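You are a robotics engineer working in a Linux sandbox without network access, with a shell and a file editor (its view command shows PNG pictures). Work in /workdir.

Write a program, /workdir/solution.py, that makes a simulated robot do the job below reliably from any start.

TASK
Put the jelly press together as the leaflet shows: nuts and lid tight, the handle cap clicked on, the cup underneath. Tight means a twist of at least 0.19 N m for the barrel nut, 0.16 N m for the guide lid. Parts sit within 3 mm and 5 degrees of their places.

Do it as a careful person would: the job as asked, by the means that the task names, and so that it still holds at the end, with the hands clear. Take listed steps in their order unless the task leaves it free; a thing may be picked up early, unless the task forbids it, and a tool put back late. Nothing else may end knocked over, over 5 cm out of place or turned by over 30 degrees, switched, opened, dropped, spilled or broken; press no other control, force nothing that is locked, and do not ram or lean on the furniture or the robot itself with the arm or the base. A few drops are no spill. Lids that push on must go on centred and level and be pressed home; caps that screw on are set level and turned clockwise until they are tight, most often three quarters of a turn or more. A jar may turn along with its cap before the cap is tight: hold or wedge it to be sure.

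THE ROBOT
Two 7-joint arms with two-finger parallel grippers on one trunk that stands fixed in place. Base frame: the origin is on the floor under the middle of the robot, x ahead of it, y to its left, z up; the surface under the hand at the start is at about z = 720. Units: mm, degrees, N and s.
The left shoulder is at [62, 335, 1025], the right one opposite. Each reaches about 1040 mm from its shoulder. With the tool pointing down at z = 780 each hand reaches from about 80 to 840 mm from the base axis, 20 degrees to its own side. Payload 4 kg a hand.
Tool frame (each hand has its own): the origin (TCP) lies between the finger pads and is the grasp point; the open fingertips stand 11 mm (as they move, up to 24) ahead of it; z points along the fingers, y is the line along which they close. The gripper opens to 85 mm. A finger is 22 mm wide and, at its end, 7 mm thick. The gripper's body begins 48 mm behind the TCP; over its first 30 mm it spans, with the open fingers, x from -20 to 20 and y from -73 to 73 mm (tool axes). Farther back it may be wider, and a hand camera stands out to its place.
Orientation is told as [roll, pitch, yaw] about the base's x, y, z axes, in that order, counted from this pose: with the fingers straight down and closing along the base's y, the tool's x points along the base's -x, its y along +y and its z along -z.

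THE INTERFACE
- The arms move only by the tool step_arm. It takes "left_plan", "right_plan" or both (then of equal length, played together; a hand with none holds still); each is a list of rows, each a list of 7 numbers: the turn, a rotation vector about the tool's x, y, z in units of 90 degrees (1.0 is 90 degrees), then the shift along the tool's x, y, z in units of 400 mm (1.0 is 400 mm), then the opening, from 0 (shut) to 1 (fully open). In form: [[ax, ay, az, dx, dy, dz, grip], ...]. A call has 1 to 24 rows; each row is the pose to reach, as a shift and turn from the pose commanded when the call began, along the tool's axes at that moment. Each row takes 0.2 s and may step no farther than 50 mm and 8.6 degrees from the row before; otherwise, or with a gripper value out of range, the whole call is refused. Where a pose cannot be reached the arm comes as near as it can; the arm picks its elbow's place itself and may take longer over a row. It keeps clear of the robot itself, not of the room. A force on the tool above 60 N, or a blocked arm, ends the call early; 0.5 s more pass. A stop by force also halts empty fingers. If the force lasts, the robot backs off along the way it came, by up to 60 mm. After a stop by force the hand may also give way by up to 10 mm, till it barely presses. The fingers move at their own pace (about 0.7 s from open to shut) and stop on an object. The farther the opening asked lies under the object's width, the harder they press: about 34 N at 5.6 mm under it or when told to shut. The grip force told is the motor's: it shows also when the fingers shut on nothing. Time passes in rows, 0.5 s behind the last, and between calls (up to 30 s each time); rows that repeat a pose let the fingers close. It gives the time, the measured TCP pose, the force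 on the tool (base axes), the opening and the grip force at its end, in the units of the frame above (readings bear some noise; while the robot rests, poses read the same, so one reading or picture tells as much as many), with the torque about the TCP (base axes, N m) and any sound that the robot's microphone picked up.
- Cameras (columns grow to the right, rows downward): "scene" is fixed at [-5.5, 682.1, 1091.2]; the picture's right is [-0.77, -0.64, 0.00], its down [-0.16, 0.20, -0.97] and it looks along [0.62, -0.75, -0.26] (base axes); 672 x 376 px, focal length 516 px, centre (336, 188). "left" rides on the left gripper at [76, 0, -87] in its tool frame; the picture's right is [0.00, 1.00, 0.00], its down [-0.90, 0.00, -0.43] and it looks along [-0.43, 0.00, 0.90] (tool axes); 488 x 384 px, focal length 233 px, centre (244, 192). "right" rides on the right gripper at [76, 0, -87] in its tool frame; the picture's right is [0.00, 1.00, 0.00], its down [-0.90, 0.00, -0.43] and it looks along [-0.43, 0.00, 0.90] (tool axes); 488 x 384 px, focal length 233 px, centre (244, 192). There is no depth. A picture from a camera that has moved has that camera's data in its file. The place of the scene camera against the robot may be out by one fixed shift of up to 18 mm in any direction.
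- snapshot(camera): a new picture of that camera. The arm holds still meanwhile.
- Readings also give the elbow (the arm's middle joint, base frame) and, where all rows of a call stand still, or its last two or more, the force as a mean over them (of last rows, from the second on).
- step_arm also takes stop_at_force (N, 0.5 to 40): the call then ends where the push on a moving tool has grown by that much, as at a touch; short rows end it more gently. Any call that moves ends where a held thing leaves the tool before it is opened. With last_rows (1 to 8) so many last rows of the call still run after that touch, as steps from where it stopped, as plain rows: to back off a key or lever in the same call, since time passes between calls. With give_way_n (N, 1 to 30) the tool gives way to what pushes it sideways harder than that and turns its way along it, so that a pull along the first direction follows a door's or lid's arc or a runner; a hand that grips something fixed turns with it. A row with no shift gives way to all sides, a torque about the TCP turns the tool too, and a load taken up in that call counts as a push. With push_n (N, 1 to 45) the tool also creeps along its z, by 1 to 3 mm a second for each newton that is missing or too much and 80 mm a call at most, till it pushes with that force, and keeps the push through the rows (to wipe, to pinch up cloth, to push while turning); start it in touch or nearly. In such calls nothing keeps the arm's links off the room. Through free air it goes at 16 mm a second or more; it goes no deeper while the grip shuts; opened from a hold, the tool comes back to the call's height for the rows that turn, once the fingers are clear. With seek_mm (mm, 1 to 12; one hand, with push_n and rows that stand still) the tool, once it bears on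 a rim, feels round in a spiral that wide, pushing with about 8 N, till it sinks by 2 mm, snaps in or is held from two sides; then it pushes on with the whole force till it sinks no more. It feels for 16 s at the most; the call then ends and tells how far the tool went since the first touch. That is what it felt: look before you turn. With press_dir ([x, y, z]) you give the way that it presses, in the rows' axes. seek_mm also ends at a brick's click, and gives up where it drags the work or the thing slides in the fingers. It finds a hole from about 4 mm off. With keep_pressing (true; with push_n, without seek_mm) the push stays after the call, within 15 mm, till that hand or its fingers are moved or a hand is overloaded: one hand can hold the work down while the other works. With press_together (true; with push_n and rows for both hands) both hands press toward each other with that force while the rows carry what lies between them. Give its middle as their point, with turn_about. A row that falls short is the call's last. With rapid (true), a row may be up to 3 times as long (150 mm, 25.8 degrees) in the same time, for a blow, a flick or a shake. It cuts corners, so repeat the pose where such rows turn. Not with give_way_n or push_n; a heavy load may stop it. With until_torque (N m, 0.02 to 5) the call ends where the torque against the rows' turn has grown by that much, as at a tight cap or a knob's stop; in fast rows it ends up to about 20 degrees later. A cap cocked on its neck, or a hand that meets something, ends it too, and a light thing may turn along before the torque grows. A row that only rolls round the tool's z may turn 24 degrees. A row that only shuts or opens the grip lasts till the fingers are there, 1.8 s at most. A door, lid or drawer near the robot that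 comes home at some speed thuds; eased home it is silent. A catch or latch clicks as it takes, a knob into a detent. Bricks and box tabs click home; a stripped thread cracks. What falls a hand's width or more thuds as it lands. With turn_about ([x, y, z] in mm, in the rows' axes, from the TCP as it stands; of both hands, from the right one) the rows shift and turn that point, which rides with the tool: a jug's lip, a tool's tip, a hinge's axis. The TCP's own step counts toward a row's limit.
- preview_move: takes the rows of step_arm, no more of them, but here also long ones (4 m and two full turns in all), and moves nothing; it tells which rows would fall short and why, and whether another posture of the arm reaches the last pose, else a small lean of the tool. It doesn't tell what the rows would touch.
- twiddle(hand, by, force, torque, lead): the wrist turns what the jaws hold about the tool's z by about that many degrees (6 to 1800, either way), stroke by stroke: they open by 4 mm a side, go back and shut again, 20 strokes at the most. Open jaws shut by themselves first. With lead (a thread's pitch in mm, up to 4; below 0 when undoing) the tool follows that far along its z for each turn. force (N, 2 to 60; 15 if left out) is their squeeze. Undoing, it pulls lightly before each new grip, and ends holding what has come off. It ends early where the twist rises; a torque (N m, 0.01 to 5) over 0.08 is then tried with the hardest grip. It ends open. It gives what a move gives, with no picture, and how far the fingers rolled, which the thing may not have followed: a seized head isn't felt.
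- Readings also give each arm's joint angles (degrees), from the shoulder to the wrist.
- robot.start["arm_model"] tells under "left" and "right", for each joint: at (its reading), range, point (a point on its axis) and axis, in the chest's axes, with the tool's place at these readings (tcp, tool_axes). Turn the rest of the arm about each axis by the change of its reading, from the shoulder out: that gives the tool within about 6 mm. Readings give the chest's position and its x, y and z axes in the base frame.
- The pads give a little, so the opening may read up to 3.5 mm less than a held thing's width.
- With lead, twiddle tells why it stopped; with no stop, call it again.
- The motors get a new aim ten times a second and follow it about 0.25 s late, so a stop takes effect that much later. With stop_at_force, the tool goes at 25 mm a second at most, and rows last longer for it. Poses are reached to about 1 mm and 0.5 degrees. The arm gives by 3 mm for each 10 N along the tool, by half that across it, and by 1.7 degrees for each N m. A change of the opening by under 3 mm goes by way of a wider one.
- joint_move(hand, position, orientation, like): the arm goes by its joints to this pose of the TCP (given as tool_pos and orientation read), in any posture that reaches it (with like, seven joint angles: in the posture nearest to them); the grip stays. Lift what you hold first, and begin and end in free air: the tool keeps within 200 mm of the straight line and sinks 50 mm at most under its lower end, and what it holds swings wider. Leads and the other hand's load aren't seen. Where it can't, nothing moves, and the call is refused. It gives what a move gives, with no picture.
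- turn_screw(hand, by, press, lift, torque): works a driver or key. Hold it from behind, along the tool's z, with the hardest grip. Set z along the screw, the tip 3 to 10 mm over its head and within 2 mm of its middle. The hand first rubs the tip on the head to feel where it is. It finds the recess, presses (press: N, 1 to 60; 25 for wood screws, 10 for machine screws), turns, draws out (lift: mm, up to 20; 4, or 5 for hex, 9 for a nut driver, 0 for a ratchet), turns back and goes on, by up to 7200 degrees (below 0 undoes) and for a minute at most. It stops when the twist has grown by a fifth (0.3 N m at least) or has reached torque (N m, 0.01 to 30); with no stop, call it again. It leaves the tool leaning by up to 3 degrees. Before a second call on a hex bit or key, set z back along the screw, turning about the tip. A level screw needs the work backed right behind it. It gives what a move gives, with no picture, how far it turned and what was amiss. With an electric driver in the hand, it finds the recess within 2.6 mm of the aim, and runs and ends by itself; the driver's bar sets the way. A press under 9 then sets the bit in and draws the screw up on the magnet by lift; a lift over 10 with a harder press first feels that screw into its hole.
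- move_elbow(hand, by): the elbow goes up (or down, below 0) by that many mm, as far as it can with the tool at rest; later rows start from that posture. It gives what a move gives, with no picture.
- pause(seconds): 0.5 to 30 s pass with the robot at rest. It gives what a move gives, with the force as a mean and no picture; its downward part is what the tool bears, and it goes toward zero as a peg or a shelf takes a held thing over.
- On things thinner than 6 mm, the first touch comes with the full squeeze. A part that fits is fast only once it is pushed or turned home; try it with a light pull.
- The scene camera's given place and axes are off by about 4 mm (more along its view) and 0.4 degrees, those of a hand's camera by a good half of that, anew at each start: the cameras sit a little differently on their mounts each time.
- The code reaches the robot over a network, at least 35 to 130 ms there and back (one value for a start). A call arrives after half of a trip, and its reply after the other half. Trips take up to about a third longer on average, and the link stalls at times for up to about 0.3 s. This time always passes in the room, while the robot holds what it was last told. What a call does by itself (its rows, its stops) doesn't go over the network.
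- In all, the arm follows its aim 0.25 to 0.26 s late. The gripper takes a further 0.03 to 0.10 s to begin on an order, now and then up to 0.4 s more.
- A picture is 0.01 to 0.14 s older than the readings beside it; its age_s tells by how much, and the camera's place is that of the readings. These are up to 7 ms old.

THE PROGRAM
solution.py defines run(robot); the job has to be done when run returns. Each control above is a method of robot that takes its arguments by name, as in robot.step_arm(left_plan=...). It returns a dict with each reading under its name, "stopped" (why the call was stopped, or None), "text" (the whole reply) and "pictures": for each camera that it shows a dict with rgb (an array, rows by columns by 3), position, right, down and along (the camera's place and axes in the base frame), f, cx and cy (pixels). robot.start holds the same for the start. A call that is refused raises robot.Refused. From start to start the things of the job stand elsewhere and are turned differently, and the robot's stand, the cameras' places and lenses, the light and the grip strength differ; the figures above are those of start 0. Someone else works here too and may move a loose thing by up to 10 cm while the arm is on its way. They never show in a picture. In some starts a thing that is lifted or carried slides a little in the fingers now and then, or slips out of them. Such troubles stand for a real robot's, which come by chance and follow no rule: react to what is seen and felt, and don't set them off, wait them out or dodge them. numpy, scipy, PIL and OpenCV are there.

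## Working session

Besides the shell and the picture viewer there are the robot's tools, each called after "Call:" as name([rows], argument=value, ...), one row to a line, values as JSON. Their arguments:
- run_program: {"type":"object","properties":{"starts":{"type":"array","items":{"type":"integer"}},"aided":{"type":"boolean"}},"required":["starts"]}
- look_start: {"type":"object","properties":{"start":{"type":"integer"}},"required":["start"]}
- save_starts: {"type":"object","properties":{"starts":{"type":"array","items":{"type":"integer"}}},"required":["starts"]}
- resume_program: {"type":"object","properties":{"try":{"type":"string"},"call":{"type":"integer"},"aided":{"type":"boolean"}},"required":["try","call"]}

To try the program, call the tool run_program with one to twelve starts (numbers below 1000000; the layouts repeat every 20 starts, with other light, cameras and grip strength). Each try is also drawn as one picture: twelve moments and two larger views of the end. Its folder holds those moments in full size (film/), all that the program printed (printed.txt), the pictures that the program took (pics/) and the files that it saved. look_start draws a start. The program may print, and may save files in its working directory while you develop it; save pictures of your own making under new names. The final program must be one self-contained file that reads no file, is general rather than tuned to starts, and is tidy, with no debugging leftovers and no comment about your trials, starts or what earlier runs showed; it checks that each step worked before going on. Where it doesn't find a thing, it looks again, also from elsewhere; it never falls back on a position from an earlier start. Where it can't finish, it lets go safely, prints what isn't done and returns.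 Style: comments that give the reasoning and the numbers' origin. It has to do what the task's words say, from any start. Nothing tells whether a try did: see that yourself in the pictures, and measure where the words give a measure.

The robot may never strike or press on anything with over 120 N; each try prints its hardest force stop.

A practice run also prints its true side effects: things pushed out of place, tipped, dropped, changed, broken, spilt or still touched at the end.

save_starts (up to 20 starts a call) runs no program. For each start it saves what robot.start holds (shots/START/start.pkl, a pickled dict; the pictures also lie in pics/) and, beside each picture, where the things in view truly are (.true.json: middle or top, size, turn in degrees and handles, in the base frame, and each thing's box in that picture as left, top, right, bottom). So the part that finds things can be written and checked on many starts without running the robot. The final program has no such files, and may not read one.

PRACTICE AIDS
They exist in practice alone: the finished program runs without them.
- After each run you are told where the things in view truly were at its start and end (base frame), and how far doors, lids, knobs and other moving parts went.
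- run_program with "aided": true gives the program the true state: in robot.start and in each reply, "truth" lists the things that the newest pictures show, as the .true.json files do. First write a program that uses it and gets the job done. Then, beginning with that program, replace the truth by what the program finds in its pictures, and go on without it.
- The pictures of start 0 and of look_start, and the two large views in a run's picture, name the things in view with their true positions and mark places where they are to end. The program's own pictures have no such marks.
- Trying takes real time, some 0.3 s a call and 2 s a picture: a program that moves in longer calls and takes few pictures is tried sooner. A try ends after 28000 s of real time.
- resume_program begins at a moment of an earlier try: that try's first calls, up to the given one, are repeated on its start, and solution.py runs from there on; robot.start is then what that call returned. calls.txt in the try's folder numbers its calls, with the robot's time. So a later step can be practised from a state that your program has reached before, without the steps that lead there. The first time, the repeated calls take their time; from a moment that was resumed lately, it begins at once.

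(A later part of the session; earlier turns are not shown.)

Call:
run_program(starts=[172,173,174,175,176,177,178,179,180,181,182,183])

```text
start 172: the program ran to its end; ended at 820 s after 469 calls; force stops 0; side effects: none; picture: runs/035_start172/film.png
truly, at the start (base frame, mm): press stand middle [638.0, 119.0, 779.0], turned -83.0 degrees; catch cup middle [479.0, -29.0, 741.0], turned -86.0 degrees; press barrel middle [645.0, 295.0, 750.0], turned -9.0 degrees; pierced basket middle [470.0, 170.0, 753.0], turned 145.0 degrees; plunger middle [392.0, 175.0, 784.0], turned -39.0 degrees; handle bar middle [404.0, 80.0, 727.0], turned 29.0 degrees; barrel nut middle [455.0, 295.0, 728.0], turned -136.0 degrees; barrel nut middle [480.0, 91.0, 728.0], turned 16.0 degrees; guide lid middle [635.0, -50.0, 736.0], turned -173.0 degrees; handle cap middle [435.0, 248.0, 728.0], turned 19.0 degrees; red tape gun middle [522.0, 423.0, 749.0], turned 2.0 degrees; address label middle [718.0, 426.0, 795.0], turned -90.0 degrees; brown carton right bottom flap middle [426.0, 596.0, 724.0], turned to -0.0 degrees (shut 90.0, open 0.0); brown carton right wall middle [547.0, 596.0, 724.0], turned to 2.0 degrees (shut 90.0, open 0.0); label feeder middle [751.0, 426.0, 757.0], turned -90.0 degrees
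truly, at the end (base frame, mm): press stand middle [638.0, 119.0, 779.0], turned -83.0 degrees; catch cup middle [603.0, 115.0, 755.0], turned -83.0 degrees; press barrel middle [629.0, 118.0, 822.0], turned -83.0 degrees; plunger middle [629.0, 118.0, 862.0], turned -37.0 degrees; handle bar middle [629.0, 118.0, 910.0], turned 97.0 degrees; barrel nut middle [636.0, 53.0, 830.0], turned 175.0 degrees; barrel nut middle [620.0, 182.0, 830.0], turned 8.0 degrees; guide lid middle [629.0, 118.0, 858.0], turned -155.0 degrees; handle cap middle [629.0, 118.0, 925.0], turned 14.0 degrees; red tape gun middle [522.0, 423.0, 749.0], turned 2.0 degrees; brown carton back wall middle [547.0, 626.0, 731.0], turned to 178.0 degrees (shut 90.0, open 0.0); address label middle [718.0, 426.0, 795.0], turned -90.0 degrees; brown carton back top flap middle [672.0, 626.0, 731.0], turned to 0.0 degrees (shut 90.0, open 0.0)
truly, parts that move: brown carton right bottom flap turns from 90 (shut) to 0 (open) degrees: -0 at the start, -0 to -0 on the way, -0 at the end; brown carton right wall turns from 90 (shut) to 0 (open) degrees: 2 at the start, 2 to 2 on the way, 2 at the end; brown carton back bottom flap turns from 90 (shut) to 0 (open) degrees: 0 at the start, 0 to 0 on the way, 0 at the end; brown carton back wall turns from 90 (shut) to 0 (open) degrees: 178 at the start, 178 to 178 on the way, 178 at the end; brown carton right top flap turns from 90 (shut) to 0 (open) degrees: -0 at the start, -0 to -0 on the way, -0 at the end; brown carton back top flap turns from 90 (shut) to 0 (open) degrees: 0 at the start, 0 to 0 on the way, 0 at the end
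The press is put together.

start 173: the program ran to its end; ended at 797 s after 465 calls; force stops 0; side effects: none; picture: runs/035_start173/film.png
truly, at the start (base frame, mm): press stand middle [628.0, 129.0, 779.0], turned -88.0 degrees; catch cup middle [469.0, -30.0, 741.0], turned -90.0 degrees; press barrel middle [641.0, 297.0, 750.0], turned 1.0 degrees; pierced basket middle [435.0, 310.0, 753.0], turned -167.0 degrees; plunger middle [503.0, 49.0, 784.0], turned -67.0 degrees; handle bar middle [416.0, 65.0, 727.0], turned 95.0 degrees; barrel nut middle [504.0, 304.0, 728.0], turned -34.0 degrees; barrel nut middle [616.0, -48.0, 728.0], turned 112.0 degrees; guide lid middle [700.0, -15.0, 736.0], turned -178.0 degrees; handle cap middle [505.0, 150.0, 728.0], turned -88.0 degrees; red tape gun middle [522.0, 423.0, 749.0], turned 2.0 degrees; address label middle [718.0, 426.0, 795.0], turned -90.0 degrees; label feeder middle [751.0, 426.0, 757.0], turned -90.0 degrees; brown carton right wall middle [547.0, 596.0, 724.0], turned to 2.0 degrees (shut 90.0, open 0.0); brown carton back wall middle [547.0, 626.0, 731.0], turned to 178.0 degrees (shut 90.0, open 0.0); brown carton right top flap middle [668.0, 596.0, 724.0], turned to -0.0 degrees (shut 90.0, open 0.0)
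truly, at the end (base frame, mm): press stand middle [627.0, 129.0, 779.0], turned -88.0 degrees; catch cup middle [592.0, 129.0, 755.0], turned -88.0 degrees; press barrel middle [618.0, 128.0, 822.0], turned -87.0 degrees; plunger middle [618.0, 128.0, 862.0], turned -39.0 degrees; handle bar middle [617.0, 129.0, 910.0], turned 92.0 degrees; barrel nut middle [615.0, 194.0, 830.0], turned -68.0 degrees; barrel nut middle [620.0, 64.0, 830.0], turned 98.0 degrees; guide lid middle [618.0, 128.0, 858.0], turned -166.0 degrees; handle cap middle [618.0, 128.0, 925.0], turned -90.0 degrees; red tape gun middle [522.0, 423.0, 749.0], turned 2.0 degrees; address label middle [718.0, 426.0, 795.0], turned -90.0 degrees; brown carton back top flap middle [672.0, 626.0, 731.0], turned to 0.0 degrees (shut 90.0, open 0.0)
truly, parts that move: brown carton right wall turns from 90 (shut) to 0 (open) degrees: 2 at the start, 2 to 2 on the way, 2 at the end; brown carton back wall turns from 90 (shut) to 0 (open) degrees: 178 at the start, 178 to 178 on the way, 178 at the end; brown carton right top flap turns from 90 (shut) to 0 (open) degrees: -0 at the start, -0 to -0 on the way, -0 at the end; brown carton right bottom flap turns from 90 (shut) to 0 (open) degrees: -0 at the start, -0 to -0 on the way, -0 at the end; brown carton back bottom flap turns from 90 (shut) to 0 (open) degrees: 0 at the start, 0 to 0 on the way, 0 at the end; brown carton back top flap turns from 90 (shut) to 0 (open) degrees: 0 at the start, 0 to 0 on the way, 0 at the end
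The press is put together.

start 174: the program ran to its end; ended at 762 s after 442 calls; force stops 0; side effects: none; picture: runs/035_start174/film.png
truly, at the start (base frame, mm): press stand middle [468.0, -52.0, 779.0], turned -77.0 degrees; catch cup middle [395.0, -223.0, 741.0], turned -89.0 degrees; press barrel middle [564.0, 123.0, 750.0], turned 17.0 degrees; pierced basket middle [368.0, 107.0, 753.0], turned 41.0 degrees; plunger middle [622.0, -24.0, 784.0], turned -20.0 degrees; handle bar middle [297.0, -123.0, 727.0], turned 125.0 degrees; barrel nut middle [312.0, -21.0, 728.0], turned 136.0 degrees; barrel nut middle [604.0, -92.0, 728.0], turned -143.0 degrees; guide lid middle [580.0, -203.0, 736.0], turned -105.0 degrees; handle cap middle [290.0, 133.0, 728.0], turned 117.0 degrees; address label middle [618.0, 276.0, 795.0], turned -90.0 degrees; red tape gun middle [421.0, 273.0, 749.0], turned 2.0 degrees; label feeder middle [651.0, 276.0, 757.0], turned -90.0 degrees; leaflet middle [781.0, -16.0, 853.0], turned -91.0 degrees; brown carton right top flap middle [568.0, 446.0, 724.0], turned to -0.0 degrees (shut 90.0, open 0.0); brown carton right wall middle [447.0, 446.0, 724.0], turned to 2.0 degrees (shut 90.0, open 0.0)
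truly, at the end (base frame, mm): press stand middle [468.0, -52.0, 779.0], turned -77.0 degrees; catch cup middle [434.0, -60.0, 755.0], turned -77.0 degrees; press barrel middle [459.0, -54.0, 822.0], turned -77.0 degrees; plunger middle [459.0, -54.0, 862.0], turned -15.0 degrees; handle bar middle [459.0, -54.0, 910.0], turned 103.0 degrees; barrel nut middle [444.0, 10.0, 830.0], turned 135.0 degrees; barrel nut middle [473.0, -117.0, 830.0], turned -164.0 degrees; guide lid middle [459.0, -54.0, 858.0], turned -80.0 degrees; handle cap middle [459.0, -53.0, 926.0], turned 80.0 degrees; brown carton back wall middle [447.0, 476.0, 731.0], turned to 178.0 degrees (shut 90.0, open 0.0); brown carton right wall middle [447.0, 446.0, 724.0], turned to 2.0 degrees (shut 90.0, open 0.0); brown carton back bottom flap middle [321.0, 476.0, 731.0], turned to 0.0 degrees (shut 90.0, open 0.0); brown carton back top flap middle [572.0, 476.0, 731.0], turned to 0.0 degrees (shut 90.0, open 0.0); brown carton right bottom flap middle [325.0, 446.0, 724.0], turned to -0.0 degrees (shut 90.0, open 0.0); red tape gun middle [421.0, 273.0, 749.0], turned 2.0 degrees; brown carton left wall middle [447.0, 646.0, 728.0], turned to 2.0 degrees (shut 90.0, open 0.0)
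truly, parts that move: brown carton right top flap turns from 90 (shut) to 0 (open) degrees: -0 at the start, -0 to -0 on the way, -0 at the end; brown carton right wall turns from 90 (shut) to 0 (open) degrees: 2 at the start, 2 to 2 on the way, 2 at the end; brown carton right bottom flap turns from 90 (shut) to 0 (open) degrees: -0 at the start, -0 to -0 on the way, -0 at the end; brown carton back top flap turns from 90 (shut) to 0 (open) degrees: 0 at the start, 0 to 0 on the way, 0 at the end; brown carton back wall turns from 90 (shut) to 0 (open) degrees: 178 at the start, 178 to 178 on the way, 178 at the end; brown carton back bottom flap turns from 90 (shut) to 0 (open) degrees: 0 at the start, 0 to 0 on the way, 0 at the end; brown carton left wall turns from 90 (shut) to 0 (open) degrees: 2 at the start, 2 to 2 on the way, 2 at the end
The press is put together.

start 175: the program ran to its end; ended at 870 s after 506 calls; force stops 0; side effects: none; picture: runs/035_start175/film.png
truly, at the start (base frame, mm): press stand middle [454.0, 3.0, 779.0], turned -85.0 degrees; catch cup middle [257.0, -144.0, 741.0], turned 46.0 degrees; press barrel middle [519.0, 189.0, 750.0], turned 6.0 degrees; pierced basket middle [304.0, 177.0, 753.0], turned 150.0 degrees; plunger middle [378.0, -140.0, 784.0], turned 68.0 degrees; handle bar middle [276.0, -22.0, 727.0], turned 0.0 degrees; barrel nut middle [369.0, 139.0, 728.0], turned 72.0 degrees; barrel nut middle [588.0, -50.0, 728.0], turned 127.0 degrees; guide lid middle [523.0, -141.0, 736.0], turned 12.0 degrees; handle cap middle [571.0, 81.0, 728.0], turned -20.0 degrees; address label middle [568.0, 326.0, 795.0], turned -90.0 degrees; label feeder middle [601.0, 326.0, 757.0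], turned -90.0 degrees; red tape gun middle [371.0, 323.0, 749.0], turned 2.0 degrees; leaflet middle [756.0, 37.0, 853.0], turned -91.0 degrees; brown carton right top flap middle [518.0, 496.0, 724.0], turned to -0.0 degrees (shut 90.0, open 0.0); brown carton right wall middle [397.0, 496.0, 724.0], turned to 2.0 degrees (shut 90.0, open 0.0)
truly, at the end (base frame, mm): press stand middle [455.0, 3.0, 779.0], turned -86.0 degrees; catch cup middle [419.0, 1.0, 755.0], turned -85.0 degrees; press barrel middle [445.0, 3.0, 822.0], turned -87.0 degrees; plunger middle [445.0, 2.0, 862.0], turned 103.0 degrees; handle bar middle [445.0, 2.0, 910.0], turned 95.0 degrees; barrel nut middle [440.0, 67.0, 830.0], turned 43.0 degrees; barrel nut middle [450.0, -62.0, 830.0], turned 96.0 degrees; guide lid middle [445.0, 3.0, 858.0], turned 28.0 degrees; handle cap middle [445.0, 2.0, 925.0], turned -26.0 degrees; address label middle [568.0, 326.0, 795.0], turned -90.0 degrees; red tape gun middle [371.0, 323.0, 749.0], turned 2.0 degrees; label feeder middle [601.0, 326.0, 757.0], turned -90.0 degrees; leaflet middle [748.0, 616.0, 853.0], turned -90.0 degrees
truly, parts that move: brown carton right top flap turns from 90 (shut) to 0 (open) degrees: -0 at the start, -0 to -0 on the way, -0 at the end; brown carton right wall turns from 90 (shut) to 0 (open) degrees: 2 at the start, 2 to 2 on the way, 2 at the end; brown carton back top flap turns from 90 (shut) to 0 (open) degrees: 0 at the start, 0 to 0 on the way, 0 at the end; brown carton back wall turns from 90 (shut) to 0 (open) degrees: 178 at the start, 178 to 178 on the way, 178 at the end; brown carton right bottom flap turns from 90 (shut) to 0 (open) degrees: -0 at the start, -0 to -0 on the way, -0 at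 the end; brown carton back bottom flap turns from 90 (shut) to 0 (open) degrees: 0 at the start, 0 to 0 on the way, 0 at the end
carrying the barrel: stopped in row 7 (left hand): the held thing left the tool; the commanded pose is now the measured one
The press is put together.

start 176: the program ran to its end; ended at 834 s after 484 calls; force stops 0; side effects: none; picture: runs/035_start176/film.png
truly, at the start (base frame, mm): press stand middle [518.0, 22.0, 779.0], turned -173.0 degrees; catch cup middle [358.0, -136.0, 741.0], turned -92.0 degrees; press barrel middle [428.0, 182.0, 750.0], turned -159.0 degrees; pierced basket middle [363.0, 30.0, 753.0], turned 135.0 degrees; plunger middle [491.0, -122.0, 784.0], turned 96.0 degrees; handle bar middle [441.0, -138.0, 727.0], turned 89.0 degrees; barrel nut middle [293.0, 50.0, 728.0], turned -156.0 degrees; barrel nut middle [315.0, 105.0, 728.0], turned -23.0 degrees; guide lid middle [585.0, -154.0, 736.0], turned 26.0 degrees; handle cap middle [396.0, -67.0, 728.0], turned 156.0 degrees; address label middle [618.0, 326.0, 795.0], turned -90.0 degrees; red tape gun middle [422.0, 323.0, 749.0], turned 2.0 degrees; label feeder middle [651.0, 326.0, 757.0], turned -90.0 degrees; leaflet middle [748.0, 37.0, 853.0], turned -90.0 degrees; brown carton right top flap middle [568.0, 496.0, 724.0], turned to -0.0 degrees (shut 90.0, open 0.0); brown carton right wall middle [447.0, 496.0, 724.0], turned to 2.0 degrees (shut 90.0, open 0.0)
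truly, at the end (base frame, mm): press stand middle [518.0, 22.0, 779.0], turned -173.0 degrees; catch cup middle [514.0, 57.0, 755.0], turned -173.0 degrees; press barrel middle [517.0, 32.0, 822.0], turned -173.0 degrees; plunger middle [517.0, 32.0, 862.0], turned 103.0 degrees; handle bar middle [517.0, 31.0, 910.0], turned 6.0 degrees; barrel nut middle [452.0, 24.0, 830.0], turned -178.0 degrees; barrel nut middle [581.0, 39.0, 830.0], turned -40.0 degrees; guide lid middle [517.0, 32.0, 858.0], turned 53.0 degrees; handle cap middle [517.0, 32.0, 925.0], turned 157.0 degrees; brown carton back wall middle [447.0, 526.0, 731.0], turned to 178.0 degrees (shut 90.0, open 0.0); brown carton right wall middle [447.0, 496.0, 724.0], turned to 2.0 degrees (shut 90.0, open 0.0); red tape gun middle [422.0, 323.0, 749.0], turned 2.0 degrees; address label middle [618.0, 326.0, 795.0], turned -90.0 degrees; brown carton back bottom flap middle [322.0, 526.0, 731.0], turned to 0.0 degrees (shut 90.0, open 0.0); brown carton right bottom flap middle [326.0, 496.0, 724.0], turned to -0.0 degrees (shut 90.0, open 0.0); brown carton back top flap middle [572.0, 526.0, 731.0], turned to 0.0 degrees (shut 90.0, open 0.0)
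truly, parts that move: brown carton right top flap turns from 90 (shut) to 0 (open) degrees: -0 at the start, -0 to -0 on the way, -0 at the end; brown carton right wall turns from 90 (shut) to 0 (open) degrees: 2 at the start, 2 to 2 on the way, 2 at the end; brown carton back wall turns from 90 (shut) to 0 (open) degrees: 178 at the start, 178 to 178 on the way, 178 at the end; brown carton back bottom flap turns from 90 (shut) to 0 (open) degrees: 0 at the start, 0 to 0 on the way, 0 at the end; brown carton right bottom flap turns from 90 (shut) to 0 (open) degrees: -0 at the start, -0 to -0 on the way, -0 at the end; brown carton back top flap turns from 90 (shut) to 0 (open) degrees: 0 at the start, 0 to 0 on the way, 0 at the end
The press is put together.

start 177: the program ran to its end; ended at 868 s after 516 calls; force stops 0; side effects: none; picture: runs/035_start177/film.png
truly, at the start (base frame, mm): press stand middle [500.0, 68.0, 779.0], turned -90.0 degrees; catch cup middle [338.0, -47.0, 741.0], turned 52.0 degrees; press barrel middle [522.0, 245.0, 750.0], turned 1.0 degrees; pierced basket middle [387.0, 216.0, 753.0], turned -136.0 degrees; plunger middle [507.0, -115.0, 784.0], turned -98.0 degrees; handle bar middle [308.0, 240.0, 727.0], turned 90.0 degrees; barrel nut middle [636.0, 137.0, 728.0], turned -113.0 degrees; barrel nut middle [441.0, -112.0, 728.0], turned -79.0 degrees; guide lid middle [602.0, -90.0, 736.0], turned -8.0 degrees; handle cap middle [319.0, 132.0, 728.0], turned 166.0 degrees; address label middle [618.0, 376.0, 795.0], turned -90.0 degrees; red tape gun middle [422.0, 373.0, 749.0], turned 2.0 degrees; label feeder middle [651.0, 376.0, 757.0], turned -90.0 degrees; leaflet middle [783.0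, 82.0, 853.0], turned -93.0 degrees
truly, at the end (base frame, mm): press stand middle [500.0, 68.0, 779.0], turned -90.0 degrees; catch cup middle [464.0, 69.0, 755.0], turned -90.0 degrees; press barrel middle [491.0, 67.0, 822.0], turned -90.0 degrees; pierced basket middle [491.0, 67.0, 828.0], turned -145.0 degrees; plunger middle [491.0, 68.0, 862.0], turned -82.0 degrees; handle bar middle [490.0, 67.0, 910.0], turned 90.0 degrees; barrel nut middle [490.0, 133.0, 830.0], turned -146.0 degrees; barrel nut middle [490.0, 3.0, 830.0], turned -105.0 degrees; guide lid middle [491.0, 67.0, 858.0], turned 2.0 degrees; handle cap middle [491.0, 68.0, 925.0], turned 155.0 degrees; red tape gun middle [422.0, 373.0, 749.0], turned 2.0 degrees; address label middle [618.0, 376.0, 795.0], turned -90.0 degrees; brown carton right wall middle [447.0, 546.0, 724.0], turned to 2.0 degrees (shut 90.0, open 0.0); brown carton back wall middle [447.0, 576.0, 731.0], turned to 178.0 degrees (shut 90.0, open 0.0); brown carton right bottom flap middle [326.0, 546.0, 724.0], turned to -0.0 degrees (shut 90.0, open 0.0); brown carton back bottom flap middle [322.0, 576.0, 731.0], turned to 0.0 degrees (shut 90.0, open 0.0)
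truly, parts that move: brown carton right wall turns from 90 (shut) to 0 (open) degrees: 2 at the start, 2 to 2 on the way, 2 at the end; brown carton back wall turns from 90 (shut) to 0 (open) degrees: 178 at the start, 178 to 178 on the way, 178 at the end; brown carton right top flap turns from 90 (shut) to 0 (open) degrees: -0 at the start, -0 to -0 on the way, -0 at the end; brown carton right bottom flap turns from 90 (shut) to 0 (open) degrees: -0 at the start, -0 to -0 on the way, -0 at the end; brown carton back bottom flap turns from 90 (shut) to 0 (open) degrees: 0 at the start, 0 to 0 on the way, 0 at the end; brown carton back top flap turns from 90 (shut) to 0 (open) degrees: 0 at the start, 0 to 0 on the way, 0 at the end
the nut is no longer where it was
The press is put together.

start 178: the program ran to its end; ended at 1135 s after 575 calls; force stops 0; side effects: none; picture: runs/035_start178/film.png
truly, at the start (base frame, mm): press stand middle [450.0, -32.0, 779.0], turned -90.0 degrees; catch cup middle [296.0, -143.0, 741.0], turned -95.0 degrees; press barrel middle [477.0, 135.0, 750.0], turned 18.0 degrees; pierced basket middle [263.0, 153.0, 753.0], turned -24.0 degrees; plunger middle [425.0, -184.0, 784.0], turned 31.0 degrees; handle bar middle [265.0, -22.0, 727.0], turned -84.0 degrees; barrel nut middle [572.0, -56.0, 728.0], turned 155.0 degrees; barrel nut middle [336.0, -74.0, 728.0], turned 131.0 degrees; guide lid middle [554.0, -174.0, 736.0], turned 49.0 degrees; handle cap middle [576.0, 14.0, 728.0], turned 178.0 degrees; address label middle [568.0, 276.0, 795.0], turned -90.0 degrees; label feeder middle [601.0, 276.0, 757.0], turned -90.0 degrees; red tape gun middle [371.0, 273.0, 749.0], turned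 2.0 degrees; leaflet middle [719.0, -28.0, 853.0], turned -90.0 degrees; brown carton right top flap middle [518.0, 446.0, 724.0], turned to -0.0 degrees (shut 90.0, open 0.0); brown carton back top flap middle [522.0, 476.0, 731.0], turned to 0.0 degrees (shut 90.0, open 0.0)
truly, at the end (base frame, mm): press stand middle [450.0, -32.0, 779.0], turned -90.0 degrees; catch cup middle [414.0, -32.0, 755.0], turned -90.0 degrees; press barrel middle [441.0, -31.0, 822.0], turned 90.0 degrees; plunger middle [441.0, -31.0, 862.0], turned 43.0 degrees; handle bar middle [441.0, -31.0, 910.0], turned -90.0 degrees; barrel nut middle [440.0, -97.0, 830.0], turned 137.0 degrees; barrel nut middle [440.0, 33.0, 830.0], turned 115.0 degrees; guide lid middle [441.0, -31.0, 858.0], turned 79.0 degrees; handle cap middle [441.0, -31.0, 925.0], turned 168.0 degrees; address label middle [568.0, 276.0, 795.0], turned -90.0 degrees; red tape gun middle [371.0, 273.0, 749.0], turned 2.0 degrees; label feeder middle [601.0, 276.0, 757.0], turned -90.0 degrees; leaflet middle [748.0, 566.0, 853.0], turned -90.0 degrees
truly, parts that move: brown carton right top flap turns from 90 (shut) to 0 (open) degrees: -0 at the start, -0 to -0 on the way, -0 at the end; brown carton back top flap turns from 90 (shut) to 0 (open) degrees: 0 at the start, 0 to 0 on the way, 0 at the end; brown carton right wall turns from 90 (shut) to 0 (open) degrees: 2 at the start, 2 to 2 on the way, 2 at the end; brown carton back wall turns from 90 (shut) to 0 (open) degrees: 178 at the start, 178 to 178 on the way, 178 at the end; brown carton back bottom flap turns from 90 (shut) to 0 (open) degrees: 0 at the start, 0 to 0 on the way, 0 at the end; brown carton right bottom flap turns from 90 (shut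) to 0 (open) degrees: -0 at the start, -0 to -0 on the way, -0 at the end
carrying the barrel: stopped in row 3 (left hand): the held thing left the tool; the commanded pose is now the measured one
carrying the barrel: stopped in row 2 (left hand): the held thing left the tool; the commanded pose is now the measured one
carrying the bar: stopped in row 10 (right hand): the held thing left the tool; the commanded pose is now the measured one
The press is put together.

start 179: the program ran to its end; ended at 1401 s after 680 calls; force stops 0; side effects: none; picture: runs/035_start179/film.png
truly, at the start (base frame, mm): press stand middle [576.0, 17.0, 779.0], turned -138.0 degrees; catch cup middle [375.0, 35.0, 741.0], turned 118.0 degrees; press barrel middle [699.0, 138.0, 750.0], turned -56.0 degrees; pierced basket middle [601.0, 252.0, 753.0], turned 54.0 degrees; plunger middle [736.0, -28.0, 784.0], turned 73.0 degrees; handle bar middle [444.0, 115.0, 727.0], turned 149.0 degrees; barrel nut middle [422.0, -38.0, 728.0], turned 40.0 degrees; barrel nut middle [507.0, 190.0, 728.0], turned -27.0 degrees; guide lid middle [570.0, -196.0, 736.0], turned 46.0 degrees; handle cap middle [477.0, 155.0, 728.0], turned 19.0 degrees; leaflet middle [796.0, -184.0, 853.0], turned -136.0 degrees
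truly, at the end (base frame, mm): press stand middle [575.0, 18.0, 779.0], turned -136.0 degrees; catch cup middle [550.0, 44.0, 755.0], turned -136.0 degrees; press barrel middle [567.0, 25.0, 822.0], turned -136.0 degrees; plunger middle [567.0, 25.0, 862.0], turned 80.0 degrees; handle bar middle [567.0, 25.0, 910.0], turned -136.0 degrees; barrel nut middle [521.0, -19.0, 830.0], turned 37.0 degrees; barrel nut middle [615.0, 71.0, 830.0], turned -68.0 degrees; guide lid middle [567.0, 25.0, 858.0], turned 72.0 degrees; handle cap middle [567.0, 25.0, 925.0], turned 4.0 degrees
truly, parts that move: brown carton right wall turns from 90 (shut) to 0 (open) degrees: 2 at the start, 2 to 2 on the way, 2 at the end; brown carton back wall turns from 90 (shut) to 0 (open) degrees: 178 at the start, 178 to 178 on the way, 178 at the end; brown carton right top flap turns from 90 (shut) to 0 (open) degrees: -0 at the start, -0 to -0 on the way, -0 at the end; brown carton back top flap turns from 90 (shut) to 0 (open) degrees: 0 at the start, 0 to 0 on the way, 0 at the end; brown carton right bottom flap turns from 90 (shut) to 0 (open) degrees: -0 at the start, -0 to -0 on the way, -0 at the end; brown carton back bottom flap turns from 90 (shut) to 0 (open) degrees: 0 at the start, 0 to 0 on the way, 0 at the end
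the barrel is no longer where it was
the barrel stays 16 mm above its seat
carrying the basket: stopped in row 7 (left hand): the held thing left the tool; the commanded pose is now the measured one
carrying the cup: stopped in row 20 (right hand): the held thing left the tool; the commanded pose is now the measured one
The press is put together.

start 180: the program ran to its end; ended at 778 s after 475 calls; force stops 0; side effects: none; picture: runs/035_start180/film.png
truly, at the start (base frame, mm): press stand middle [500.0, 68.0, 779.0], turned -90.0 degrees; catch cup middle [319.0, -54.0, 741.0], turned -17.0 degrees; press barrel middle [525.0, 244.0, 750.0], turned -3.0 degrees; pierced basket middle [354.0, 228.0, 753.0], turned -80.0 degrees; plunger middle [614.0, 166.0, 784.0], turned 71.0 degrees; handle bar middle [345.0, 103.0, 727.0], turned -81.0 degrees; barrel nut middle [634.0, 40.0, 728.0], turned -12.0 degrees; barrel nut middle [287.0, 45.0, 728.0], turned -151.0 degrees; guide lid middle [565.0, -86.0, 736.0], turned 63.0 degrees; handle cap middle [605.0, 113.0, 728.0], turned 19.0 degrees; red tape gun middle [421.0, 373.0, 749.0], turned 2.0 degrees; address label middle [618.0, 376.0, 795.0], turned -90.0 degrees; label feeder middle [651.0, 376.0, 757.0], turned -90.0 degrees; brown carton right wall middle [447.0, 546.0, 724.0], turned to 2.0 degrees (shut 90.0, open 0.0); leaflet middle [779.0, 74.0, 853.0], turned -89.0 degrees; brown carton back wall middle [447.0, 576.0, 731.0], turned to 178.0 degrees (shut 90.0, open 0.0)
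truly, at the end (base frame, mm): press stand middle [500.0, 68.0, 779.0], turned -90.0 degrees; catch cup middle [465.0, 68.0, 755.0], turned -90.0 degrees; press barrel middle [491.0, 69.0, 822.0], turned -90.0 degrees; plunger middle [491.0, 69.0, 862.0], turned 65.0 degrees; handle bar middle [491.0, 69.0, 910.0], turned -90.0 degrees; barrel nut middle [491.0, 133.0, 830.0], turned -29.0 degrees; barrel nut middle [490.0, 3.0, 830.0], turned -165.0 degrees; guide lid middle [491.0, 69.0, 858.0], turned 76.0 degrees; handle cap middle [491.0, 69.0, 925.0], turned 11.0 degrees; red tape gun middle [421.0, 373.0, 749.0], turned 2.0 degrees; address label middle [618.0, 376.0, 795.0], turned -90.0 degrees; brown carton right wall middle [447.0, 546.0, 724.0], turned to 2.0 degrees (shut 90.0, open 0.0); brown carton back wall middle [447.0, 576.0, 731.0], turned to 178.0 degrees (shut 90.0, open 0.0); brown carton right bottom flap middle [325.0, 546.0, 724.0], turned to -0.0 degrees (shut 90.0, open 0.0); brown carton back bottom flap middle [321.0, 576.0, 731.0], turned to 0.0 degrees (shut 90.0, open 0.0); brown carton back top flap middle [572.0, 576.0, 731.0], turned to 0.0 degrees (shut 90.0, open 0.0)
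truly, parts that move: brown carton right wall turns from 90 (shut) to 0 (open) degrees: 2 at the start, 2 to 2 on the way, 2 at the end; brown carton back wall turns from 90 (shut) to 0 (open) degrees: 178 at the start, 178 to 178 on the way, 178 at the end; brown carton right bottom flap turns from 90 (shut) to 0 (open) degrees: -0 at the start, -0 to -0 on the way, -0 at the end; brown carton back bottom flap turns from 90 (shut) to 0 (open) degrees: 0 at the start, 0 to 0 on the way, 0 at the end; brown carton right top flap turns from 90 (shut) to 0 (open) degrees: -0 at the start, -0 to -0 on the way, -0 at the end; brown carton back top flap turns from 90 (shut) to 0 (open) degrees: 0 at the start, 0 to 0 on the way, 0 at the end
The press is put together.

start 181: the program ran to its end; ended at 918 s after 536 calls; force stops 0; side effects: none; picture: runs/035_start181/film.png
truly, at the start (base frame, mm): press stand middle [578.0, 13.0, 779.0], turned -135.0 degrees; catch cup middle [419.0, -51.0, 741.0], turned 130.0 degrees; press barrel middle [728.0, 92.0, 750.0], turned -57.0 degrees; pierced basket middle [543.0, 153.0, 753.0], turned -101.0 degrees; plunger middle [594.0, -163.0, 784.0], turned 75.0 degrees; handle bar middle [488.0, 215.0, 727.0], turned -145.0 degrees; barrel nut middle [602.0, 234.0, 728.0], turned -164.0 degrees; barrel nut middle [402.0, 87.0, 728.0], turned -84.0 degrees; guide lid middle [508.0, -150.0, 736.0], turned 42.0 degrees; handle cap middle [351.0, 44.0, 728.0], turned 104.0 degrees; leaflet middle [775.0, -170.0, 853.0], turned -135.0 degrees; red tape gun middle [739.0, 284.0, 749.0], turned -43.0 degrees
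truly, at the end (base frame, mm): press stand middle [578.0, 13.0, 779.0], turned -135.0 degrees; catch cup middle [553.0, 38.0, 755.0], turned -135.0 degrees; press barrel middle [572.0, 20.0, 822.0], turned -136.0 degrees; plunger middle [572.0, 20.0, 862.0], turned 101.0 degrees; handle bar middle [571.0, 20.0, 910.0], turned -135.0 degrees; barrel nut middle [617.0, 66.0, 830.0], turned 154.0 degrees; barrel nut middle [525.0, -26.0, 830.0], turned -106.0 degrees; guide lid middle [572.0, 20.0, 858.0], turned 48.0 degrees; handle cap middle [572.0, 20.0, 925.0], turned 108.0 degrees
truly, parts that move: brown carton back top flap turns from 90 (shut) to 0 (open) degrees: 0 at the start, 0 to 0 on the way, 0 at the end; brown carton back wall turns from 90 (shut) to 0 (open) degrees: 178 at the start, 178 to 178 on the way, 178 at the end; brown carton right bottom flap turns from 90 (shut) to 0 (open) degrees: -0 at the start, -0 to -0 on the way, -0 at the end; brown carton back bottom flap turns from 90 (shut) to 0 (open) degrees: 0 at the start, 0 to 0 on the way, 0 at the end; brown carton right wall turns from 90 (shut) to 0 (open) degrees: 2 at the start, 2 to 2 on the way, 2 at the end
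the lid is no longer where it was
The press is put together.

start 182: the program ran to its end; ended at 788 s after 470 calls; force stops 0; side effects: none; picture: runs/035_start182/film.png
truly, at the start (base frame, mm): press stand middle [498.0, 74.0, 779.0], turned -89.0 degrees; catch cup middle [339.0, -88.0, 741.0], turned 26.0 degrees; press barrel middle [541.0, 232.0, 750.0], turned -21.0 degrees; pierced basket middle [318.0, 258.0, 753.0], turned 74.0 degrees; plunger middle [453.0, -137.0, 784.0], turned 152.0 degrees; handle bar middle [302.0, 128.0, 727.0], turned -11.0 degrees; barrel nut middle [477.0, -62.0, 728.0], turned 126.0 degrees; barrel nut middle [328.0, 59.0, 728.0], turned -113.0 degrees; guide lid middle [576.0, -77.0, 736.0], turned -104.0 degrees; handle cap middle [607.0, 114.0, 728.0], turned 149.0 degrees; address label middle [618.0, 376.0, 795.0], turned -90.0 degrees; red tape gun middle [421.0, 373.0, 749.0], turned 2.0 degrees; label feeder middle [651.0, 376.0, 757.0], turned -90.0 degrees; leaflet middle [747.0, 74.0, 853.0], turned -91.0 degrees; brown carton right wall middle [447.0, 546.0, 724.0], turned to 2.0 degrees (shut 90.0, open 0.0); brown carton right top flap middle [568.0, 546.0, 724.0], turned to -0.0 degrees (shut 90.0, open 0.0)
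truly, at the end (base frame, mm): press stand middle [498.0, 75.0, 779.0], turned -89.0 degrees; catch cup middle [462.0, 74.0, 755.0], turned -90.0 degrees; press barrel middle [488.0, 75.0, 822.0], turned -90.0 degrees; plunger middle [488.0, 75.0, 862.0], turned 165.0 degrees; handle bar middle [488.0, 75.0, 910.0], turned -89.0 degrees; barrel nut middle [488.0, 10.0, 830.0], turned 100.0 degrees; barrel nut middle [487.0, 140.0, 830.0], turned -112.0 degrees; guide lid middle [488.0, 75.0, 858.0], turned -95.0 degrees; handle cap middle [488.0, 75.0, 925.0], turned 139.0 degrees; red tape gun middle [421.0, 373.0, 749.0], turned 2.0 degrees; address label middle [618.0, 376.0, 795.0], turned -90.0 degrees; brown carton right wall middle [447.0, 546.0, 724.0], turned to 2.0 degrees (shut 90.0, open 0.0); brown carton back wall middle [447.0, 576.0, 731.0], turned to 178.0 degrees (shut 90.0, open 0.0); brown carton right bottom flap middle [325.0, 546.0, 724.0], turned to -0.0 degrees (shut 90.0, open 0.0); brown carton back bottom flap middle [321.0, 576.0, 731.0], turned to 0.0 degrees (shut 90.0, open 0.0); brown carton back top flap middle [572.0, 576.0, 731.0], turned to 0.0 degrees (shut 90.0, open 0.0)
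truly, parts that move: brown carton right wall turns from 90 (shut) to 0 (open) degrees: 2 at the start, 2 to 2 on the way, 2 at the end; brown carton right top flap turns from 90 (shut) to 0 (open) degrees: -0 at the start, -0 to -0 on the way, -0 at the end; brown carton back wall turns from 90 (shut) to 0 (open) degrees: 178 at the start, 178 to 178 on the way, 178 at the end; brown carton right bottom flap turns from 90 (shut) to 0 (open) degrees: -0 at the start, -0 to -0 on the way, -0 at the end; brown carton back bottom flap turns from 90 (shut) to 0 (open) degrees: 0 at the start, 0 to 0 on the way, 0 at the end; brown carton back top flap turns from 90 (shut) to 0 (open) degrees: 0 at the start, 0 to 0 on the way, 0 at the end
The press is put together.

start 183: the program ran to its end; ended at 853 s after 488 calls; force stops 0; side effects: none; picture: runs/035_start183/film.png
truly, at the start (base frame, mm): press stand middle [568.0, 15.0, 779.0], turned 94.0 degrees; catch cup middle [411.0, -147.0, 741.0], turned 78.0 degrees; press barrel middle [547.0, 200.0, 750.0], turned -5.0 degrees; pierced basket middle [366.0, 208.0, 753.0], turned -120.0 degrees; plunger middle [531.0, -146.0, 784.0], turned -110.0 degrees; handle bar middle [372.0, 44.0, 727.0], turned -88.0 degrees; barrel nut middle [420.0, -13.0, 728.0], turned -126.0 degrees; barrel nut middle [445.0, 119.0, 728.0], turned -100.0 degrees; guide lid middle [698.0, -171.0, 736.0], turned -80.0 degrees; handle cap middle [362.0, -54.0, 728.0], turned -137.0 degrees; red tape gun middle [471.0, 323.0, 749.0], turned 2.0 degrees; address label middle [668.0, 326.0, 795.0], turned -90.0 degrees; label feeder middle [701.0, 326.0, 757.0], turned -90.0 degrees; brown carton right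 wall middle [497.0, 496.0, 724.0], turned to 2.0 degrees (shut 90.0, open 0.0); brown carton back wall middle [497.0, 526.0, 731.0], turned to 178.0 degrees (shut 90.0, open 0.0); brown carton right bottom flap middle [375.0, 496.0, 724.0], turned to -0.0 degrees (shut 90.0, open 0.0)
truly, at the end (base frame, mm): press stand middle [567.0, 15.0, 779.0], turned 94.0 degrees; catch cup middle [603.0, 19.0, 755.0], turned 95.0 degrees; press barrel middle [577.0, 16.0, 822.0], turned -85.0 degrees; plunger middle [577.0, 16.0, 862.0], turned -95.0 degrees; handle bar middle [577.0, 17.0, 910.0], turned -86.0 degrees; barrel nut middle [582.0, -49.0, 830.0], turned -139.0 degrees; barrel nut middle [572.0, 81.0, 830.0], turned -133.0 degrees; guide lid middle [577.0, 16.0, 858.0], turned -63.0 degrees; handle cap middle [577.0, 16.0, 925.0], turned -143.0 degrees; red tape gun middle [471.0, 323.0, 749.0], turned 2.0 degrees; address label middle [668.0, 326.0, 795.0], turned -90.0 degrees; label feeder middle [701.0, 326.0, 757.0], turned -90.0 degrees
truly, parts that move: brown carton right wall turns from 90 (shut) to 0 (open) degrees: 2 at the start, 2 to 2 on the way, 2 at the end; brown carton back wall turns from 90 (shut) to 0 (open) degrees: 178 at the start, 178 to 178 on the way, 178 at the end; brown carton right bottom flap turns from 90 (shut) to 0 (open) degrees: -0 at the start, -0 to -0 on the way, -0 at the end; brown carton right top flap turns from 90 (shut) to 0 (open) degrees: -0 at the start, -0 to -0 on the way, -0 at the end; brown carton back bottom flap turns from 90 (shut) to 0 (open) degrees: 0 at the start, 0 to 0 on the way, 0 at the end; brown carton back top flap turns from 90 (shut) to 0 (open) degrees: 0 at the start, 0 to 0 on the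 way, 0 at the end
The press is put together.
```

```bash
cd /workdir; ls runs/035_start179 runs/035_start179/film | head -40; head -5 runs/035_start179/calls.txt; grep -n -i -E "twiddle" runs/035_start179/calls.txt | head -20; sed -n 1,40p tools/ends.py
```

```text
runs/035_start179:
calls.txt
film
film.png
pics
printed.txt
solution.py

runs/035_start179/film:
00_0s.png
01_44s.png
02_73s.png
03_136s.png
04_224s.png
05_344s.png
06_442s.png
07_615s.png
08_761s.png
09_1046s.png
10_1223s.png
11_1401s.png
1 0.8 s step_arm
2 6.2 s step_arm
3 9.5 s step_arm
4 10.3 s step_arm
5 11.6 s step_arm
252:252 601.1 s twiddle
353:353 779.7 s twiddle
503:503 1046.0 s twiddle
"""Samples of the basket's two ends with the old and the new mark; the truth comes from aided runs."""
import sys; sys.path.insert(0,'/workdir/tools')
from dev import *
OUT=[]; ring=np.array([S.about('z',y)[0] for y in range(0,360,15)])
def ends(part,v,others,tag):
    for z,outward in ((part.shape.low[2],-1),(part.shape.high[2],1)):
        cam=v.camera().p; eye=part.pose.into(cam)-z*S.UP
        spots=part.pose.out(np.multiply.outer(np.linspace(9.5,15.5,5),ring[ring@eye<0])+z*S.UP); uv=v.project(spots)
        if outward*eye[2]>.5*S.norm(eye) and S.sample(v.free,uv).min()>.99 and all(o.hides(spots[-1],cam).mean()<.3 for o in others):
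            c=v.project(part.pose.out(z*S.UP)); r=int(v.f*26/S.norm(eye))+2; u=c.round().astype(int)
            if min(u)<r or u[0]>488-r or u[1]>384-r: continue
            OUT.append(dict(tag=tag,end=outward,fallen=part.fallen,dist=S.norm(eye),lab=v.lab[u[1]-r-8:u[1]+r+8,u[0]-r-8:u[0]+r+8].copy(),rgb=v.rgb[u[1]-r:u[1]+r,u[0]-r:u[0]+r].copy(),uv=uv-(u-r-8),old=S.underside_mark('basket',v,uv)))
if __name__=='__main__':
  for d in sys.argv[2:]:
    try:
        R=pickle.load(open(d+'/views.pkl','rb')); arms={k:FakeArm(k) for k in('left','right')}
        fs=sorted([f for f in glob.glob(d+'/pics/*.png') if '/000_' not in f and 'scene' not in f],key=lambda f:int(f.split('/')[-1].split('_')[0]))
        for i,r in enumerate(R):
            T=[S.Thing(k,S.Pose(p,Q)) for k,p,Q in r['things']]; b=[t for t in T if t.kind=='basket']
            if not b or not b[0].fallen: continue
            a=arms[r['side']]; a.camera_at=r['camera_at']; a.mount=r['mount']; v=view(fs[i],a,r['width'],S.Pose(r['p'],r['R'])); o=[t for t in T if t is not b[0]]
            S.fit(b[0],[v],o,reaches=(4,2.5,1.5))
            if S.match(b[0],[v],o)>.4: ends(b[0],v,o,d[5:]+':'+str(i))
    except Exception as e: print(d,repr(e)[:80])
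  pickle.dump(OUT,open(sys.argv[1],'wb'))
```

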